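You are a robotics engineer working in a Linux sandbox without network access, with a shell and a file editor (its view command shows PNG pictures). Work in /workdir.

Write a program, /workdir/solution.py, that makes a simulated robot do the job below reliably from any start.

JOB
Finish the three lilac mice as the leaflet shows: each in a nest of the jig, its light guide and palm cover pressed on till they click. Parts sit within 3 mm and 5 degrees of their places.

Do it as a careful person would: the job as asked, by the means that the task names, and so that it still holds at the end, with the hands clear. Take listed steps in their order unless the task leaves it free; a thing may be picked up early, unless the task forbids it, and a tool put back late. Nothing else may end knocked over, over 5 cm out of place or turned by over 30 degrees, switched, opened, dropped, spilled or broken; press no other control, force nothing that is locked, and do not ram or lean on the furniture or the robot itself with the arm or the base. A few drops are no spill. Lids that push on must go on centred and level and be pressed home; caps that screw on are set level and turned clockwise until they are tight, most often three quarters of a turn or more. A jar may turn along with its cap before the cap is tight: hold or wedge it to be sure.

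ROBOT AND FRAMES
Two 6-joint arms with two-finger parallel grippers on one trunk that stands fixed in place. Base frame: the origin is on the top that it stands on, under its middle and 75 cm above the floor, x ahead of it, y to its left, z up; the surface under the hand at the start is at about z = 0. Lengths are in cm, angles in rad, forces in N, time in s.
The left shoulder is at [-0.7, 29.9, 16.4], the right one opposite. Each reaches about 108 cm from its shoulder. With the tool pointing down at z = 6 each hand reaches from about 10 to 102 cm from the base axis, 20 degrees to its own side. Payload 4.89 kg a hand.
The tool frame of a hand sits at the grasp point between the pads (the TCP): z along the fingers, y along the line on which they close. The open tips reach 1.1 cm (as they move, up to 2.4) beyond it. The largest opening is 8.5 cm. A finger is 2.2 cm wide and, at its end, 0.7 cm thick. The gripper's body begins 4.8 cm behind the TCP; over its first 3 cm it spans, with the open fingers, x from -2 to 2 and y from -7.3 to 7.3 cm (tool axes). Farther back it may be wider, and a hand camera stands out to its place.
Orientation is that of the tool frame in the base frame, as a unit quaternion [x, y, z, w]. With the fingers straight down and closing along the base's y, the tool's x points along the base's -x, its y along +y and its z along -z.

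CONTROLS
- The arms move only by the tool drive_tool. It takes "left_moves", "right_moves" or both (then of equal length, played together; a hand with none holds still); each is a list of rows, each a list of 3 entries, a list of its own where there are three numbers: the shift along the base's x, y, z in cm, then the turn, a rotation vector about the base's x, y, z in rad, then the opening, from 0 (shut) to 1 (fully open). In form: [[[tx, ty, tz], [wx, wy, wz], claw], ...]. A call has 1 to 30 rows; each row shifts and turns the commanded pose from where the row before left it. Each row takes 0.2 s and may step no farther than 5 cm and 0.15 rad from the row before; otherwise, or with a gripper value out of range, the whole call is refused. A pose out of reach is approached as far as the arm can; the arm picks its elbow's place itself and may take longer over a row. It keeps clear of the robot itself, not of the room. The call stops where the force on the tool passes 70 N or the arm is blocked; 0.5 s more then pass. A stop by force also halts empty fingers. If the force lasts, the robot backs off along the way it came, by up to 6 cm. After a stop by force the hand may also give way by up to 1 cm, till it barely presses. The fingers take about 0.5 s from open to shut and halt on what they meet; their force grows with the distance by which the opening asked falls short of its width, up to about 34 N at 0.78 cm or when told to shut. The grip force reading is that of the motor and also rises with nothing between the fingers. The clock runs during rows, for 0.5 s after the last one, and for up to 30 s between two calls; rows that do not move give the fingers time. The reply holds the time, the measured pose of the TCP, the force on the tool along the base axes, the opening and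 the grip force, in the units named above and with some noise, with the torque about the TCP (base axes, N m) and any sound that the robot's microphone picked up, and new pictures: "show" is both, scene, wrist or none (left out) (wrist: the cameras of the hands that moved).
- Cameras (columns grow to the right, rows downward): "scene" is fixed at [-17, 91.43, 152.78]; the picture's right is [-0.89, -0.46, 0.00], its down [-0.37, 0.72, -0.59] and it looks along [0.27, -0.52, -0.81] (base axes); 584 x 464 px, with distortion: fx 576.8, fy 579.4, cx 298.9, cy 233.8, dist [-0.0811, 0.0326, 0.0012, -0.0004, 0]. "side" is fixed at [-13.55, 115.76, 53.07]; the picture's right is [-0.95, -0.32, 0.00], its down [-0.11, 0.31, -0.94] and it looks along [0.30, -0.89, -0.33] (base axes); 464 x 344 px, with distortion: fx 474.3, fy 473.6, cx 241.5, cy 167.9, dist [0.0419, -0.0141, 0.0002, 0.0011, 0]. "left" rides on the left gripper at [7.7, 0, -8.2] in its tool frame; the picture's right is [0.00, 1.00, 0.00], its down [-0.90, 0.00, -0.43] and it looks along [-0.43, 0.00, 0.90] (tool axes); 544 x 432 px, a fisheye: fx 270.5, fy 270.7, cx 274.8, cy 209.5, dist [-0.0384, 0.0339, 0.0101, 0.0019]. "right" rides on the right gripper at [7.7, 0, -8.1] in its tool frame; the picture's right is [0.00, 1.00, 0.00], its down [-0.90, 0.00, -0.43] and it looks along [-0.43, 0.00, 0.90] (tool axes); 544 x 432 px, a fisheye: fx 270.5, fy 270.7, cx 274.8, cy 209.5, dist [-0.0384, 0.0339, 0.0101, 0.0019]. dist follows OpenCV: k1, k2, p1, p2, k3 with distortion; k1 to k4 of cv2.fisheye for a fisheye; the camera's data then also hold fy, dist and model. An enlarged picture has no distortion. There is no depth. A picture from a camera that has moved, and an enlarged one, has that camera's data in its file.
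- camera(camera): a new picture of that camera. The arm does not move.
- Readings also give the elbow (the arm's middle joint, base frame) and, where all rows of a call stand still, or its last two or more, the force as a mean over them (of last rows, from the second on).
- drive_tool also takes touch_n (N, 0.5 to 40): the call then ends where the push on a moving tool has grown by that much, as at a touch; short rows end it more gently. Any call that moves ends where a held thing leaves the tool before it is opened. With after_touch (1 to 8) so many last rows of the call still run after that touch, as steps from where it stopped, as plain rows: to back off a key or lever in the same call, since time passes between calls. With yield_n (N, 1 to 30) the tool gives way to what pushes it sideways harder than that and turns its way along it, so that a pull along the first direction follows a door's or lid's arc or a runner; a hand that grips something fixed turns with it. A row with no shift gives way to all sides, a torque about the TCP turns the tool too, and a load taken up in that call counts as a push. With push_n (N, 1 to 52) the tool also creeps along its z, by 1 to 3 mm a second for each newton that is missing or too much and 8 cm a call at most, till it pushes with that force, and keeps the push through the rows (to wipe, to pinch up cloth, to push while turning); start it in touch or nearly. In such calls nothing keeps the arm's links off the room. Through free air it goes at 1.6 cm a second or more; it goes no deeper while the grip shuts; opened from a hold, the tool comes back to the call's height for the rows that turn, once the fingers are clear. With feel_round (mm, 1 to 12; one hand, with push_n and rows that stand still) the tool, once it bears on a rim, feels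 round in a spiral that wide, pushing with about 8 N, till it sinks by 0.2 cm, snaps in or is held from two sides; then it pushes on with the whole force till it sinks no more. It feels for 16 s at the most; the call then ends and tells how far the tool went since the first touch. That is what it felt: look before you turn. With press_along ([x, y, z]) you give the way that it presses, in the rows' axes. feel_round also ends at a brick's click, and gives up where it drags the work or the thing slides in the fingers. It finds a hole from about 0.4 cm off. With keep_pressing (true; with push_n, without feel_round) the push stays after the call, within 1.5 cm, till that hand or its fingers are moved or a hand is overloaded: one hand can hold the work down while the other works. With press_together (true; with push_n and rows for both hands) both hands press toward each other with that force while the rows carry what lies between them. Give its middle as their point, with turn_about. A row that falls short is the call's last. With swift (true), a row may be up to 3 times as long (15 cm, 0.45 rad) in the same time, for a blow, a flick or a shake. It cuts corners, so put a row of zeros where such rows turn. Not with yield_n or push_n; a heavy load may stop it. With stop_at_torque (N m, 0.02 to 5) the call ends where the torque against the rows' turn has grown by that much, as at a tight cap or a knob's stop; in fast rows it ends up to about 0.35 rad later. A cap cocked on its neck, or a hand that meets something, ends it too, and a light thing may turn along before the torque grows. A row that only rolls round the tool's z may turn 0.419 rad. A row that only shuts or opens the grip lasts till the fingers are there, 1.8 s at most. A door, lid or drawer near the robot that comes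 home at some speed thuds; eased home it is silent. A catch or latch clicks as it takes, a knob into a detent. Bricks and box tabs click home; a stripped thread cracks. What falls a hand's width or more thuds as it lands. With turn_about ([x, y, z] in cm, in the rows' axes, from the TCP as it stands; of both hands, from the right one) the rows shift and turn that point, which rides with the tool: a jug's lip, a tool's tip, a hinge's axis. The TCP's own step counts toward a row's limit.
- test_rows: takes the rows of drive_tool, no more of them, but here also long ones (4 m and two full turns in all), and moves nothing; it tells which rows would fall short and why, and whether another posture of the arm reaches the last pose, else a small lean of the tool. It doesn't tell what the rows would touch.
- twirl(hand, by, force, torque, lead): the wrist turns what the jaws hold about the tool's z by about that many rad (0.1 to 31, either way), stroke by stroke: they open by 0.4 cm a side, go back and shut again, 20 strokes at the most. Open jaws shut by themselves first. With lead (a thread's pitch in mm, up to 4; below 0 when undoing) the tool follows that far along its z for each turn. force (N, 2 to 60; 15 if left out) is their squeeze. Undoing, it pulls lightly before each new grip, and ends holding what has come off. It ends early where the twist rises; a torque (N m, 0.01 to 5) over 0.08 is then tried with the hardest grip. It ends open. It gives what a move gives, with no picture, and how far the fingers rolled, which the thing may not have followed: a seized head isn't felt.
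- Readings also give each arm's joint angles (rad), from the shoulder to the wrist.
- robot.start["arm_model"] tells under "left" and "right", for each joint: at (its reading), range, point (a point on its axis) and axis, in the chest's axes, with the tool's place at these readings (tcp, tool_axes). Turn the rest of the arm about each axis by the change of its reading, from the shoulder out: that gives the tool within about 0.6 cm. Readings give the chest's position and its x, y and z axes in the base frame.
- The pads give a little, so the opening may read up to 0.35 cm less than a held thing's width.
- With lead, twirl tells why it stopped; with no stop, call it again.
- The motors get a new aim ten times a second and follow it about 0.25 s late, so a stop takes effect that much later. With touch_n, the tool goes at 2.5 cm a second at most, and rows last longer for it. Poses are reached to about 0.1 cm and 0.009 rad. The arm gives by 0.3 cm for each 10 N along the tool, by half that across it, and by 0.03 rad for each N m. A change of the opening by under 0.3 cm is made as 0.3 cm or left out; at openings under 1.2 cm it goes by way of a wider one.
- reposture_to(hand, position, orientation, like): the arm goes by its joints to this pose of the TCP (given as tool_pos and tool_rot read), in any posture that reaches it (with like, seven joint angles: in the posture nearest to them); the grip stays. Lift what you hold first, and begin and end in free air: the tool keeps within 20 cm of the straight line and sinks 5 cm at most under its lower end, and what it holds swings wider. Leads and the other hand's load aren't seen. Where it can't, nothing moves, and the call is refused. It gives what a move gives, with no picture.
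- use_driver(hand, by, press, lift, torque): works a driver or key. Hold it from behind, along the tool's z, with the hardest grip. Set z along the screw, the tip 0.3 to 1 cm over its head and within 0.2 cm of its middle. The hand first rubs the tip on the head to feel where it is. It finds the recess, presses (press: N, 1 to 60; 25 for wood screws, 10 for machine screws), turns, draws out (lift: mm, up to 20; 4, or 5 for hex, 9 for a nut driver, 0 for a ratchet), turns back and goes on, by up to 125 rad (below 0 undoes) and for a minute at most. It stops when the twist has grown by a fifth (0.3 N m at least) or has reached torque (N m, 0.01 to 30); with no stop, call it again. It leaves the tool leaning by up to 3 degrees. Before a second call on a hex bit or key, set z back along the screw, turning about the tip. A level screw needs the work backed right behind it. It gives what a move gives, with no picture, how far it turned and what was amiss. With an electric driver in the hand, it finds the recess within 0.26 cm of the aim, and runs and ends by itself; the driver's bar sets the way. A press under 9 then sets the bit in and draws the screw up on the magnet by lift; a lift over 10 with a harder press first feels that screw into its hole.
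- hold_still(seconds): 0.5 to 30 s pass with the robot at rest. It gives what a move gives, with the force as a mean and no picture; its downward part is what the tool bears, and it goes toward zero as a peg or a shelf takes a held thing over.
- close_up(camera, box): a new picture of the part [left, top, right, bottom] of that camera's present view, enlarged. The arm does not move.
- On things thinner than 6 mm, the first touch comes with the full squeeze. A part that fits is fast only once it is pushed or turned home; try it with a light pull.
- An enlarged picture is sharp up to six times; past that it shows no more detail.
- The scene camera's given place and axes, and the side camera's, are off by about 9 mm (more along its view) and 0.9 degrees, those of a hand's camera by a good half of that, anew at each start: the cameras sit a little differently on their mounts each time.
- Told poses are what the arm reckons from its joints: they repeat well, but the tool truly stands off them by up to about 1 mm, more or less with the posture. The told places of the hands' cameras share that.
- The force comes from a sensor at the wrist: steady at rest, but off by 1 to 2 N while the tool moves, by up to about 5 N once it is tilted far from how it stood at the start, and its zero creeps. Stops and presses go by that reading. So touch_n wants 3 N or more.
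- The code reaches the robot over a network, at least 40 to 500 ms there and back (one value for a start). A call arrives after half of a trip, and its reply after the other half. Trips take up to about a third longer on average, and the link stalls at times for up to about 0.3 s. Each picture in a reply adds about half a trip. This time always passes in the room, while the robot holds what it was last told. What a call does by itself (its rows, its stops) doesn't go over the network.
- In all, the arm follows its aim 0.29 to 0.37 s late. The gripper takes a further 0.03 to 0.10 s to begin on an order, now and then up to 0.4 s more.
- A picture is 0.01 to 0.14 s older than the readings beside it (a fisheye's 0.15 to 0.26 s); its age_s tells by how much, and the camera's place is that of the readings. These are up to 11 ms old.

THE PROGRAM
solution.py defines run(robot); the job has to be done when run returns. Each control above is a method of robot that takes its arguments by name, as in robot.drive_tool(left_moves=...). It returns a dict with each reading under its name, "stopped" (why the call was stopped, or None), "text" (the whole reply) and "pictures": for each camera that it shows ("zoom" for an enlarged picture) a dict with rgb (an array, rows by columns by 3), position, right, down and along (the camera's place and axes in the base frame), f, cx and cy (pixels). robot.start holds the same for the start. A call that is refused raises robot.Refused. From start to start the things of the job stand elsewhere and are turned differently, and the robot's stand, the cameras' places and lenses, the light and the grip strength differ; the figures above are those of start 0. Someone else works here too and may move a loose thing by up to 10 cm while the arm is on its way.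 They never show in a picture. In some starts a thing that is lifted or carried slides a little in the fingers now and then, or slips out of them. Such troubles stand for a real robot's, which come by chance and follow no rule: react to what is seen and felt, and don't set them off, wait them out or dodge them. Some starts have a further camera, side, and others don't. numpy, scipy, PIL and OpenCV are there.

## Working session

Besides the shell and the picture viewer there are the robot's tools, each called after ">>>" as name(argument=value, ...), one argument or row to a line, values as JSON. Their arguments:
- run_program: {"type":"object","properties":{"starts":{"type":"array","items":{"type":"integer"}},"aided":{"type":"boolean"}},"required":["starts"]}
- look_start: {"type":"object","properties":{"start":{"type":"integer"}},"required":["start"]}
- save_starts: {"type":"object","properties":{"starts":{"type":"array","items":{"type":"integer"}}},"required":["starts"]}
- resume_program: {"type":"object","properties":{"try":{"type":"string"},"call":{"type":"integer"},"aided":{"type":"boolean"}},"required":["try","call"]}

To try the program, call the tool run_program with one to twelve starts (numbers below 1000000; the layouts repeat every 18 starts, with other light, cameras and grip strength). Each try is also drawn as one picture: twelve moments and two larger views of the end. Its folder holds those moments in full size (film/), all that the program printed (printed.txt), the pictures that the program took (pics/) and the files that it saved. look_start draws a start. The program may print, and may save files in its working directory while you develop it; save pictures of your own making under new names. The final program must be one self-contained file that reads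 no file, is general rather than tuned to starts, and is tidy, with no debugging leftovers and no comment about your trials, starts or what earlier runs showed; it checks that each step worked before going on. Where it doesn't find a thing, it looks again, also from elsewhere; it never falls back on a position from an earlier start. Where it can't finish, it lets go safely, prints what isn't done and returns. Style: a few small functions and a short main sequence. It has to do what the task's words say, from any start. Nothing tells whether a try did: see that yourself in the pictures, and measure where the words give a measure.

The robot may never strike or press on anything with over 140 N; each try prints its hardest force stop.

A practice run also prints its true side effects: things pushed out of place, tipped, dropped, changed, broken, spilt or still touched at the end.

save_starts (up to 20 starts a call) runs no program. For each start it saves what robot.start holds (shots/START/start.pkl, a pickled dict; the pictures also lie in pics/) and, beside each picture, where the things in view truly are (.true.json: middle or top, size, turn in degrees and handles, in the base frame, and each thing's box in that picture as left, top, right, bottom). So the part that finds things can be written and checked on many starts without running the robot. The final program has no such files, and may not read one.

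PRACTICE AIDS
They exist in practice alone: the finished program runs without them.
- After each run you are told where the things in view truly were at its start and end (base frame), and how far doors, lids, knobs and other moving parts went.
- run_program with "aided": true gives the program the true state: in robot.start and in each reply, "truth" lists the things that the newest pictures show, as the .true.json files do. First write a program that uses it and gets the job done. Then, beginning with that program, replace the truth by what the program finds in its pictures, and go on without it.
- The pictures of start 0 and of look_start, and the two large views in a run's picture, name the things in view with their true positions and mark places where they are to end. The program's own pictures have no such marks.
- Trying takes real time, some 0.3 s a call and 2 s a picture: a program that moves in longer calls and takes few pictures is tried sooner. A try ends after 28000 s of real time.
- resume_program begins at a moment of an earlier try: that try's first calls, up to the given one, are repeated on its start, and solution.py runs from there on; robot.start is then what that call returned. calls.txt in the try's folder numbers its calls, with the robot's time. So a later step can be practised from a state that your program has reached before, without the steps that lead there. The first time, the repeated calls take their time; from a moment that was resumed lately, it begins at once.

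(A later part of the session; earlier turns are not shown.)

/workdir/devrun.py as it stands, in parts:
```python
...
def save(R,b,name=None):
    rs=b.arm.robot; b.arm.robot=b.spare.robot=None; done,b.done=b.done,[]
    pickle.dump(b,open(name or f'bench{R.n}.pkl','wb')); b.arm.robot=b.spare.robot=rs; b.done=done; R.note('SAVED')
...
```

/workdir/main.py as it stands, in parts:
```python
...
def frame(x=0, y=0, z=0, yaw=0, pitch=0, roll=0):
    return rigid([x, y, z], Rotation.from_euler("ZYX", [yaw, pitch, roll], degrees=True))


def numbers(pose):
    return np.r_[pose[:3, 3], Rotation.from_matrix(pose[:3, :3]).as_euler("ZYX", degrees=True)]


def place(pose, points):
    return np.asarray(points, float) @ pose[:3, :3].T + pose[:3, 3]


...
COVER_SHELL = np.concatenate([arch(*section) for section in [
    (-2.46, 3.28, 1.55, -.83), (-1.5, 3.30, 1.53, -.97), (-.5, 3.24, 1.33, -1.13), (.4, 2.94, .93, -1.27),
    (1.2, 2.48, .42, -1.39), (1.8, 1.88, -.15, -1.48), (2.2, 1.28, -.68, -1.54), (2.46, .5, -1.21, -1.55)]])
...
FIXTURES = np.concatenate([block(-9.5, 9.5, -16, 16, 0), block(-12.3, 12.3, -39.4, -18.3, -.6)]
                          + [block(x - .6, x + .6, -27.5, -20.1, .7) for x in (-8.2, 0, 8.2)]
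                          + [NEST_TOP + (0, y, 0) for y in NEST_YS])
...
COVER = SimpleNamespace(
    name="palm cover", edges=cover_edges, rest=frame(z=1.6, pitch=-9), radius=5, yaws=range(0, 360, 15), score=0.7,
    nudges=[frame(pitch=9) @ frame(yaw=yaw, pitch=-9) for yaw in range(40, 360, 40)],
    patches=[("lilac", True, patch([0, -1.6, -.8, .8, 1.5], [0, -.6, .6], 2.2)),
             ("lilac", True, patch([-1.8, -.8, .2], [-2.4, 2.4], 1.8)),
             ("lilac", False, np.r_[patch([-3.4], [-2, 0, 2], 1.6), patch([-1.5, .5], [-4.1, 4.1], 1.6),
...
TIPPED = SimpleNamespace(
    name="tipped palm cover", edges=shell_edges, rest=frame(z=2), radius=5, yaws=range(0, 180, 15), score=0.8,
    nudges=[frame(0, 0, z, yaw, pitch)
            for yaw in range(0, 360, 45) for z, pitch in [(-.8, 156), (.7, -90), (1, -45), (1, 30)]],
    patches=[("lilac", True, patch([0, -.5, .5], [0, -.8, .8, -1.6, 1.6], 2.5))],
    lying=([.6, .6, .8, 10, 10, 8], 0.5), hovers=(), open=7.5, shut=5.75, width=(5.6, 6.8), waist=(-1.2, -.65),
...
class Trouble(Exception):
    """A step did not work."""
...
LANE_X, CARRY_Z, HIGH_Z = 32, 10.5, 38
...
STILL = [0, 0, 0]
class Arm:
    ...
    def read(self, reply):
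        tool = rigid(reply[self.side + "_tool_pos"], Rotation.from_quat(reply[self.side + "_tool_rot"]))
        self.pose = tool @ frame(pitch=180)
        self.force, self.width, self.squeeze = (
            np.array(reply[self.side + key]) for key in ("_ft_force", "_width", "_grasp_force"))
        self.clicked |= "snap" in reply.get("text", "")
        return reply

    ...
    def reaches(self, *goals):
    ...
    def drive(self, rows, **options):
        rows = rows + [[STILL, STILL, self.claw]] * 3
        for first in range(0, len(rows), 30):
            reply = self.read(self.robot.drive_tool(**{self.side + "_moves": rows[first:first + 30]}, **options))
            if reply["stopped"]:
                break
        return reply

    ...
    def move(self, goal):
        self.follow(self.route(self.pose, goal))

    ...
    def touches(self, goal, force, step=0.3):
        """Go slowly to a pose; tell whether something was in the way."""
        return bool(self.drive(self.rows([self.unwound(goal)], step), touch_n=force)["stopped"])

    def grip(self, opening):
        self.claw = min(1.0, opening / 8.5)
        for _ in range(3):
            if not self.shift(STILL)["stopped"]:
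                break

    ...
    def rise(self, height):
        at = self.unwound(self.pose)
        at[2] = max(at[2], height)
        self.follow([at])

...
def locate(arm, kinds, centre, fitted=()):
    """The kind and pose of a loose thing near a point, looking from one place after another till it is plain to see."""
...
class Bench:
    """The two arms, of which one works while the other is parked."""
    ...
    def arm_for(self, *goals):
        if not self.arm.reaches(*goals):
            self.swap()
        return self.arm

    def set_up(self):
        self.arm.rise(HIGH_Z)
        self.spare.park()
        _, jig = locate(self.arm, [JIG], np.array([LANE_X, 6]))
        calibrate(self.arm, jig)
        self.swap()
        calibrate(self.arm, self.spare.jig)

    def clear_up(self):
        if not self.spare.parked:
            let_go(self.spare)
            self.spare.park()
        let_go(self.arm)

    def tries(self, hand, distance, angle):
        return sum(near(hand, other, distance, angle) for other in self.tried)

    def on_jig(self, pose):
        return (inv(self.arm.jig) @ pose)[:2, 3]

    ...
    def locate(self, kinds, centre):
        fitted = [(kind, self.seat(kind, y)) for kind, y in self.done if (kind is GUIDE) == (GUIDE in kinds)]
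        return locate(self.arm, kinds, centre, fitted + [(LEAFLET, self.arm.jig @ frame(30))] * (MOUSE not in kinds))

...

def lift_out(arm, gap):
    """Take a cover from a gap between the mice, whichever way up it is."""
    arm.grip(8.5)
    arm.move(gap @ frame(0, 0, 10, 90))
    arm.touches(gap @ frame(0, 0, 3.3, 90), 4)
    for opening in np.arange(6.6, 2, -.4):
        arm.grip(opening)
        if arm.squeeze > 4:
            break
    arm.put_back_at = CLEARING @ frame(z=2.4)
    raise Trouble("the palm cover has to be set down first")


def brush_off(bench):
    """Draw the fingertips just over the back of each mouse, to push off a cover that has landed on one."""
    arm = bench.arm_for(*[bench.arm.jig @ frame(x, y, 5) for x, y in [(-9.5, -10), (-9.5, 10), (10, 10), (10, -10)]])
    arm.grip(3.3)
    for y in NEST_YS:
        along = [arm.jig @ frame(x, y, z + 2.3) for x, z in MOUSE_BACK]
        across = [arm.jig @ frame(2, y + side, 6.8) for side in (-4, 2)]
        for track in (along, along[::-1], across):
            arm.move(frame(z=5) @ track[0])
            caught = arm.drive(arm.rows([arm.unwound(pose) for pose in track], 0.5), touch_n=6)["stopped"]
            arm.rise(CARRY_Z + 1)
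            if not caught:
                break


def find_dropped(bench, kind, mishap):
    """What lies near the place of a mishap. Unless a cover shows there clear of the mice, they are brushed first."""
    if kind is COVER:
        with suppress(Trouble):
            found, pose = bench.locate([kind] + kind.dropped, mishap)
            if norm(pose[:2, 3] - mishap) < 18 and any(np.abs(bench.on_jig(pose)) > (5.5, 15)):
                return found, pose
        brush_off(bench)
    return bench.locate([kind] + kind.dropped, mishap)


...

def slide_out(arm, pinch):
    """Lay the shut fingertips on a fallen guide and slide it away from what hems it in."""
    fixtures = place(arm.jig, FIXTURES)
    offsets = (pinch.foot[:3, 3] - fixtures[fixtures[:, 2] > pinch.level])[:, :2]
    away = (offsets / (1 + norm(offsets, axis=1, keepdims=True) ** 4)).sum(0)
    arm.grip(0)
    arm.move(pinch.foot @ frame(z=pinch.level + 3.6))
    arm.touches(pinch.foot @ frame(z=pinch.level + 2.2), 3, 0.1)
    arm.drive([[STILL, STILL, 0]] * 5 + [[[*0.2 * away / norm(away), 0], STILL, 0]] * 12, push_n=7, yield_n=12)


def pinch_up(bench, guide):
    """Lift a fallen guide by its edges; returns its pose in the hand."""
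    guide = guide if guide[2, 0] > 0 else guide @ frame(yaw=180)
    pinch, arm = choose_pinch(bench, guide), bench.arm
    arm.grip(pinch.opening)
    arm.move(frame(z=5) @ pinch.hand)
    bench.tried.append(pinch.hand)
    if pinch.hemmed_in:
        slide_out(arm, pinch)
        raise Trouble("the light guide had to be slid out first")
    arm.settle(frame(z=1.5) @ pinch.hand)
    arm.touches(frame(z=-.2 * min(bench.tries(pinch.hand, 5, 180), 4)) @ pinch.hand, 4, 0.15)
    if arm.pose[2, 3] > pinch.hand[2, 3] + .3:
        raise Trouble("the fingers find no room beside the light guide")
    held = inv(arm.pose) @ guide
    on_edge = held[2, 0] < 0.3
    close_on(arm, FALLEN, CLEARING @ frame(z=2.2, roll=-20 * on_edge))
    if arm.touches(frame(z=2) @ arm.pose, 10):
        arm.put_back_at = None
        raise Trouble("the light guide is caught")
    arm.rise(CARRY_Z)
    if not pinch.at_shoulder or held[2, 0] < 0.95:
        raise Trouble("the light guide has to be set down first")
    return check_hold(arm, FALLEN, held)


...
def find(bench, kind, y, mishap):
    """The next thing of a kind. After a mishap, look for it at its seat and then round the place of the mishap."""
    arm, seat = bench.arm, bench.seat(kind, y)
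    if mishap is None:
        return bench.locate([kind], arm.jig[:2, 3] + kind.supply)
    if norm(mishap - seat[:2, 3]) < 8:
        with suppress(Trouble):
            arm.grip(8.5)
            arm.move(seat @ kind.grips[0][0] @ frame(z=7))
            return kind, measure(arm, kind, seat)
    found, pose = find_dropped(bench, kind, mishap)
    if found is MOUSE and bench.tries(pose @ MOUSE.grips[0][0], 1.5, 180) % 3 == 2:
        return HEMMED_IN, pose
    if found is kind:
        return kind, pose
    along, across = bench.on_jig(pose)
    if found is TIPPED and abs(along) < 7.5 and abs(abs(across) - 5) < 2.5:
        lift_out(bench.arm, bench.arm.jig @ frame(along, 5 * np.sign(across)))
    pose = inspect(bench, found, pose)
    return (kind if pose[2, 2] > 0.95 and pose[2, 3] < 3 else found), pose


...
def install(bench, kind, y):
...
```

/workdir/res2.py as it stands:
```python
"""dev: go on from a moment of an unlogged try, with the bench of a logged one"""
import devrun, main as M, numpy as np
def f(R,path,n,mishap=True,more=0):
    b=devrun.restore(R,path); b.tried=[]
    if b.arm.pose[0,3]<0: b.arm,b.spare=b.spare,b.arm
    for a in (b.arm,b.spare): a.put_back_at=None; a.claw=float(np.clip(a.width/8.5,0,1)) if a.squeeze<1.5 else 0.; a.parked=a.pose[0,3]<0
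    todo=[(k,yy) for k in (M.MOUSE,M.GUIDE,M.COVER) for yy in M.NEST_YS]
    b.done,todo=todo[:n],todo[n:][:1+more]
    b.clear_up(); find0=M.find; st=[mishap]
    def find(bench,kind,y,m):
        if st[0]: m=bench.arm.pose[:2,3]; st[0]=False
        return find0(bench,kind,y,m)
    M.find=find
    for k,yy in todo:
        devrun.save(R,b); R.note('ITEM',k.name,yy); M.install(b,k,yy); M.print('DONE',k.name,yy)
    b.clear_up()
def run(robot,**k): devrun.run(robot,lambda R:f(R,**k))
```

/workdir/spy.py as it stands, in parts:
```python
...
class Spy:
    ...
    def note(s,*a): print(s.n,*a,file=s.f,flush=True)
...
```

```bash
cd /workdir; python3 - <<'E'
s=open('steps.py').read()
old=s[s.index('def slide_out(arm, pinch):'):s.index('def pinch_up(')]
s=s.replace(old,'')
new='''def slide_out(arm, foot, level, length):
    """Lay the shut fingertips on a dropped part and slide it away from what hems it in."""
    fixtures = place(arm.jig, FIXTURES)
    offsets = (foot[:3, 3] - fixtures[fixtures[:, 2] > min(level, 4)])[:, :2]
    away = (offsets / (1 + norm(offsets, axis=1, keepdims=True) ** 4)).sum(0)
    arm.grip(0)
    arm.move(foot @ frame(z=level + 3.6))
    arm.touches(foot @ frame(z=level + 2.2), 3, 0.1)
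    step = [*length / 12 * away / norm(away), 0]
    arm.drive([[STILL, STILL, 0]] * 5 + [[step, STILL, 0]] * 12, push_n=7, yield_n=12)
    arm.rise(CARRY_Z)


def lift_out(arm, gap):'''
s=s.replace('def lift_out(arm, gap):',new)
s=s.replace('        slide_out(arm, pinch)\n','        slide_out(arm, pinch.foot, pinch.level, 2.4)\n')
s=s.replace('''def brush_off(bench):''','''def free_cover(bench, found, pose):
    """Slide a cover away from a mouse that was in the fingers' way, or lift it out from between two."""
    (along, across), misses, middle = bench.on_jig(pose), bench.tries(pose, 3, 180), pose[:2, 3]
    room = norm(FIXTURES[FIXTURES[:, 2] > 1.1, :2] - (along, across), axis=1).min()
    if misses and 2 < room < 5:
        shell = place(pose, COVER_SHELL)
        level = shell[norm(shell[:, :2] - middle, axis=1) < 1.3, 2].max()
        slide_out(bench.arm_for(frame(*middle, level + 2)), frame(*middle), level, 5.8 - room)
        return bench.locate([COVER, TIPPED], middle)
    if (found is TIPPED or misses % 2) and abs(along) < 7.5 and abs(abs(across) - 5) < 2.5:
        bench.tried.append(pose)
        lift_out(bench.arm, bench.arm.jig @ frame(along, 5 * np.sign(across)))
    return found, pose


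def brush_off(bench):''')
s=s.replace('''    if found is kind:
        return kind, pose
    along, across = bench.on_jig(pose)
    if found is TIPPED and abs(along) < 7.5 and abs(abs(across) - 5) < 2.5:
        lift_out(bench.arm, bench.arm.jig @ frame(along, 5 * np.sign(across)))
''','''    if kind is COVER:
        found, pose = free_cover(bench, found, pose)
    if found is kind:
        return kind, pose
''')
open('steps.py','w').write(s)
E
cat core.py arm.py steps.py > main.py; awk 'length>120' main.py; python3 -c "import main"; diff keep/main_080.py main.py | head -90
cat > injr.py <<'E'
"""dev: whole job; the last cover is let fall again and again beside the mice"""
import devrun, main as M, numpy as np
def f(R,N=5):
    rng=np.random.default_rng(int(abs(R.start['left_tool_pos'][0]*1000+R.start['right_tool_pos'][1]*77)))
    st=dict(n=N,since=0); hover0,find0,slide0=M.hover,M.find,M.slide_out
    def hover(arm,kind,held,goal):
        if kind is M.COVER and st['n']<N and M.norm((goal-arm.jig)[:2,3])<13:
            st['n']+=1; M.print('held after',st['since']); st['since']=0; b.tried.clear()
            for _ in range(30):
                x=rng.uniform(5.5,9.5) if rng.random()<.75 else -rng.uniform(5.5,9); y=rng.uniform(-16,8)
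                at=arm.jig@M.frame(x,y,6.2,rng.uniform(-180,180) if rng.random()<.5 else rng.uniform(-60,60))@M.inv(held)
                if M.place(M.inv(arm.jig)@at,[-10,0,0])[0]<16 and arm.reaches(M.frame(z=3)@at): break
            arm.move(M.frame(z=3)@at); arm.move(at); arm.grip(8.5); arm.put_back_at=None
            R.note('DROP',M.numbers(M.inv(arm.jig)@at@held).round(1)); raise M.Trouble('INJECTED')
        return hover0(arm,kind,held,goal)
    def find(*a):
        st['since']+=1
        if st['since']>12: raise RuntimeError('GAVE UP')
        return find0(*a)
    def slide(arm,foot,level,length):
        R.note('PRINT SLIDE',(M.inv(arm.jig)@foot)[:2,3].round(1),round(level,1),round(length,1)); return slide0(arm,foot,level,length)
    M.hover,M.find,M.slide_out,M.ATTEMPTS=hover,find,slide,99
    b=M.Bench(R); b.set_up()
    for kind in (M.MOUSE,M.GUIDE,M.COVER):
        for y in M.NEST_YS:
            st['since']=0
            if kind is M.COVER and y==10: st['n']=0
            devrun.save(R,b); R.note('ITEM',kind.name,y); M.install(b,kind,y)
    M.print('DONE after',st['since']); b.clear_up(); b.arm.rise(38)
def run(robot): devrun.run(robot,f)
E
printf "import sys; sys.path.insert(0,'/workdir')\nfrom plain import run\n" > solution.py
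```

```text
839a840,852
> def slide_out(arm, foot, level, length):
>     """Lay the shut fingertips on a dropped part and slide it away from what hems it in."""
>     fixtures = place(arm.jig, FIXTURES)
>     offsets = (foot[:3, 3] - fixtures[fixtures[:, 2] > min(level, 4)])[:, :2]
>     away = (offsets / (1 + norm(offsets, axis=1, keepdims=True) ** 4)).sum(0)
>     arm.grip(0)
>     arm.move(foot @ frame(z=level + 3.6))
>     arm.touches(foot @ frame(z=level + 2.2), 3, 0.1)
>     step = [*length / 12 * away / norm(away), 0]
>     arm.drive([[STILL, STILL, 0]] * 5 + [[step, STILL, 0]] * 12, push_n=7, yield_n=12)
>     arm.rise(CARRY_Z)
> 
> 
852a866,880
> def free_cover(bench, found, pose):
>     """Slide a cover away from a mouse that was in the fingers' way, or lift it out from between two."""
>     (along, across), misses, middle = bench.on_jig(pose), bench.tries(pose, 3, 180), pose[:2, 3]
>     room = norm(FIXTURES[FIXTURES[:, 2] > 1.1, :2] - (along, across), axis=1).min()
>     if misses and 2 < room < 5:
>         shell = place(pose, COVER_SHELL)
>         level = shell[norm(shell[:, :2] - middle, axis=1) < 1.3, 2].max()
>         slide_out(bench.arm_for(frame(*middle, level + 2)), frame(*middle), level, 5.8 - room)
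>         return bench.locate([COVER, TIPPED], middle)
>     if (found is TIPPED or misses % 2) and abs(along) < 7.5 and abs(abs(across) - 5) < 2.5:
>         bench.tried.append(pose)
>         lift_out(bench.arm, bench.arm.jig @ frame(along, 5 * np.sign(across)))
>     return found, pose
> 
> 
931,941d958
< def slide_out(arm, pinch):
<     """Lay the shut fingertips on a fallen guide and slide it away from what hems it in."""
<     fixtures = place(arm.jig, FIXTURES)
<     offsets = (pinch.foot[:3, 3] - fixtures[fixtures[:, 2] > pinch.level])[:, :2]
<     away = (offsets / (1 + norm(offsets, axis=1, keepdims=True) ** 4)).sum(0)
<     arm.grip(0)
<     arm.move(pinch.foot @ frame(z=pinch.level + 3.6))
<     arm.touches(pinch.foot @ frame(z=pinch.level + 2.2), 3, 0.1)
<     arm.drive([[STILL, STILL, 0]] * 5 + [[[*0.2 * away / norm(away), 0], STILL, 0]] * 12, push_n=7, yield_n=12)
< 
< 
950c967
<         slide_out(arm, pinch)
---
>         slide_out(arm, pinch.foot, pinch.level, 2.4)
1063a1081,1082
>     if kind is COVER:
>         found, pose = free_cover(bench, found, pose)
1066,1068d1084
<     along, across = bench.on_jig(pose)
<     if found is TIPPED and abs(along) < 7.5 and abs(abs(across) - 5) < 2.5:
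<         lift_out(bench.arm, bench.arm.jig @ frame(along, 5 * np.sign(across)))
```

>>> run_program(
  starts=[419],
)

```text
start 419: the program ran to its end; ended at 816 s after 471 calls; force stops 0; side effects: none; picture: runs/081_start419/film.png
truly, at the start (base frame, cm): bare lilac mouse middle [23.6, 20.2, 1.9], turned 101.0 degrees; bare lilac mouse middle [48.1, 22.2, 1.9], turned -77.0 degrees; bare lilac mouse middle [29.7, 38.5, 1.9], turned -84.0 degrees; pink light guide middle [23.8, -23.8, 1.6], turned -90.0 degrees; lilac palm cover middle [22.5, -34.0, 1.6], turned -95.0 degrees; pink light guide middle [32.0, -23.8, 1.6], turned -90.0 degrees; lilac palm cover middle [32.5, -33.3, 1.6], turned -87.0 degrees; pink light guide middle [40.2, -23.8, 1.6], turned -90.0 degrees; lilac palm cover middle [40.8, -34.1, 1.6], turned -83.0 degrees; leaflet middle [59.1, -6.7, 13.3], turned -95.0 degrees; yellow speed button middle [47.1, 22.0, 3.4], slid to -0.0 (shut 0.0, open 0.1); yellow thumb button middle [47.5, 18.9, 2.2], slid to -0.0 (shut 0.0, open 0.1); left mouse button middle [45.9, 19.9, 2.7], turned to -0.0 degrees (shut 0.0, open 1.0); scroll wheel middle [44.7, 21.5, 2.4], turned to -0.0 degrees (shut 0.0, open 360.0); right mouse button middle [45.1, 23.4, 2.7], turned to -0.0 degrees (shut 0.0, open 1.0); right mouse button middle [26.5, 19.0, 2.7], turned to -0.0 degrees (shut 0.0, open 1.0)
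truly, at the end (base frame, cm): bare lilac mouse middle [32.6, 10.0, 2.9], turned -90.0 degrees; bare lilac mouse middle [32.6, 0.1, 2.9], turned -90.0 degrees; bare lilac mouse middle [32.7, -10.1, 2.9], turned -89.0 degrees; pink light guide middle [33.7, 10.0, 3.8], turned -90.0 degrees; lilac palm cover middle [36.5, 10.0, 3.4], turned -90.0 degrees; pink light guide middle [33.7, 0.1, 3.8], turned -90.0 degrees; lilac palm cover middle [36.5, 0.0, 3.4], turned -90.0 degrees; pink light guide middle [33.7, -10.1, 3.8], turned -89.0 degrees; lilac palm cover middle [36.5, -10.0, 3.4], turned -89.0 degrees; yellow speed button middle [31.7, 10.0, 4.4], slid to -0.0 (shut 0.0, open 0.1); right mouse button middle [30.0, 11.9, 3.7], turned to -0.0 degrees (shut 0.0, open 1.0); left mouse button middle [30.0, 8.2, 3.7], turned to -0.0 degrees (shut 0.0, open 1.0); yellow thumb button middle [31.4, 7.0, 3.2], slid to -0.0 (shut 0.0, open 0.1); yellow speed button middle [31.6, 0.1, 4.4], slid to -0.0 (shut 0.0, open 0.1); scroll wheel middle [29.2, 10.0, 3.4], turned to -0.0 degrees (shut 0.0, open 360.0); right mouse button middle [30.0, 1.9, 3.7], turned to -0.0 degrees (shut 0.0, open 1.0)
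truly, parts that move: yellow speed button slides from 0 (shut) to 1 (open) mm: -0 at the start, -0 to -0 on the way, -0 at the end; yellow thumb button slides from 0 (shut) to 1 (open) mm: -0 at the start, -0 to -0 on the way, -0 at the end; left mouse button turns from 0 (shut) to 1 (open) degrees: -0 at the start, -0 to -0 on the way, -0 at the end; scroll wheel turns from 0 (shut) to 360 (open) degrees: -0 at the start, -0 to 0.4 on the way, -0 at the end; right mouse button turns from 0 (shut) to 1 (open) degrees: -0 at the start, -0 to -0 on the way, -0 at the end; right mouse button turns from 0 (shut) to 1 (open) degrees: -0 at the start, -0 to -0 on the way, -0 at the end; right mouse button turns from 0 (shut) to 1 (open) degrees: -0 at the start, -0 to -0 on the way, -0 at the end; right mouse button turns from 0 (shut) to 1 (open) degrees: -0 at the start, -0 to -0 on the way, -0 at the end
101 mouse has slipped out.
121 left : stopped in row 7 (left hand): held thing left
calls 471 pics 96 t 815.8 real 637
```

```bash
cd /workdir; ls runs/081_start419/*.pkl; B=$(ls -v runs/081_start419/bench*.pkl | tail -1); cat > solution.py <<E
import sys; sys.path.insert(0,'/workdir')
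import res2
def run(robot): res2.run(robot,path='/workdir/$B',n=8)
E
cat solution.py
```

```text
runs/081_start419/bench152.pkl
runs/081_start419/bench180.pkl
runs/081_start419/bench231.pkl
runs/081_start419/bench284.pkl
runs/081_start419/bench337.pkl
runs/081_start419/bench381.pkl
runs/081_start419/bench424.pkl
runs/081_start419/bench51.pkl
runs/081_start419/bench80.pkl
runs/081_start419/log.pkl
import sys; sys.path.insert(0,'/workdir')
import res2
def run(robot): res2.run(robot,path='/workdir/runs/081_start419/bench424.pkl',n=8)
```

>>> resume_program(
  try="080_start419",
  call=440,
)

```text
start 419: the program ran to its end; ended at 942 s after 79 calls; force stops 0; side effects: none; picture: runs/082_start419/film.png
truly, at the start (base frame, cm): bare lilac mouse middle [23.6, 20.2, 1.9], turned 101.0 degrees; bare lilac mouse middle [48.1, 22.2, 1.9], turned -77.0 degrees; bare lilac mouse middle [29.7, 38.5, 1.9], turned -84.0 degrees; pink light guide middle [23.8, -23.8, 1.6], turned -90.0 degrees; lilac palm cover middle [22.5, -34.0, 1.6], turned -95.0 degrees; pink light guide middle [32.0, -23.8, 1.6], turned -90.0 degrees; lilac palm cover middle [32.5, -33.3, 1.6], turned -87.0 degrees; pink light guide middle [40.2, -23.8, 1.6], turned -90.0 degrees; lilac palm cover middle [40.8, -34.1, 1.6], turned -83.0 degrees; leaflet middle [59.1, -6.7, 13.3], turned -95.0 degrees; yellow speed button middle [47.1, 22.0, 3.4], slid to -0.0 (shut 0.0, open 0.1); yellow thumb button middle [47.5, 18.9, 2.2], slid to -0.0 (shut 0.0, open 0.1); left mouse button middle [45.9, 19.9, 2.7], turned to -0.0 degrees (shut 0.0, open 1.0); scroll wheel middle [44.7, 21.5, 2.4], turned to -0.0 degrees (shut 0.0, open 360.0); right mouse button middle [45.1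, 23.4, 2.7], turned to -0.0 degrees (shut 0.0, open 1.0); right mouse button middle [26.5, 19.0, 2.7], turned to -0.0 degrees (shut 0.0, open 1.0)
truly, at the end (base frame, cm): bare lilac mouse middle [32.6, 10.0, 2.9], turned -90.0 degrees; bare lilac mouse middle [32.6, 0.2, 2.9], turned -90.0 degrees; bare lilac mouse middle [32.7, -10.1, 2.9], turned -89.0 degrees; pink light guide middle [33.7, 10.0, 3.8], turned -89.0 degrees; lilac palm cover middle [36.5, 10.0, 3.4], turned -90.0 degrees; pink light guide middle [33.6, 0.2, 3.8], turned -90.0 degrees; lilac palm cover middle [36.4, 0.2, 3.4], turned -90.0 degrees; pink light guide middle [33.7, -10.1, 3.8], turned -90.0 degrees; lilac palm cover middle [36.5, -10.1, 3.4], turned -89.0 degrees; yellow speed button middle [31.7, 10.0, 4.4], slid to -0.0 (shut 0.0, open 0.1); left mouse button middle [30.0, 8.1, 3.7], turned to -0.0 degrees (shut 0.0, open 1.0); right mouse button middle [30.0, 11.8, 3.7], turned to -0.0 degrees (shut 0.0, open 1.0); yellow thumb button middle [31.4, 6.9, 3.2], slid to -0.0 (shut 0.0, open 0.1); scroll wheel middle [29.2, 9.9, 3.4], turned to -0.0 degrees (shut 0.0, open 360.0); yellow speed button middle [31.6, 0.2, 4.4], slid to -0.0 (shut 0.0, open 0.1); right mouse button middle [29.9, 2.0, 3.7], turned to -0.0 degrees (shut 0.0, open 1.0)
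truly, parts that move: yellow speed button slides from 0 (shut) to 1 (open) mm: -0 at the start, -0 to -0 on the way, -0 at the end; yellow thumb button slides from 0 (shut) to 1 (open) mm: -0 at the start, -0 to -0 on the way, -0 at the end; left mouse button turns from 0 (shut) to 1 (open) degrees: -0 at the start, -0 to -0 on the way, -0 at the end; scroll wheel turns from 0 (shut) to 360 (open) degrees: -0 at the start, -0 to -0 on the way, -0 at the end; right mouse button turns from 0 (shut) to 1 (open) degrees: -0 at the start, -0 to -0 on the way, -0 at the end; right mouse button turns from 0 (shut) to 1 (open) degrees: -0 at the start, -0 to -0 on the way, -0 at the end; right mouse button turns from 0 (shut) to 1 (open) degrees: -0 at the start, -0 to -0 on the way, -0 at the end; right mouse button turns from 0 (shut) to 1 (open) degrees: -0 at the start, -0 to -0 on the way, -0 at the end
19 palm cover is not between fingers.
75 DONE palm cover 10
calls 79 pics 16 t 942.0 real 107
```

```bash
cd /workdir; cp main.py keep/main_082.py; printf "import sys; sys.path.insert(0,'/workdir')\nfrom injr import run\n" > solution.py
```

```text
(no output)
```

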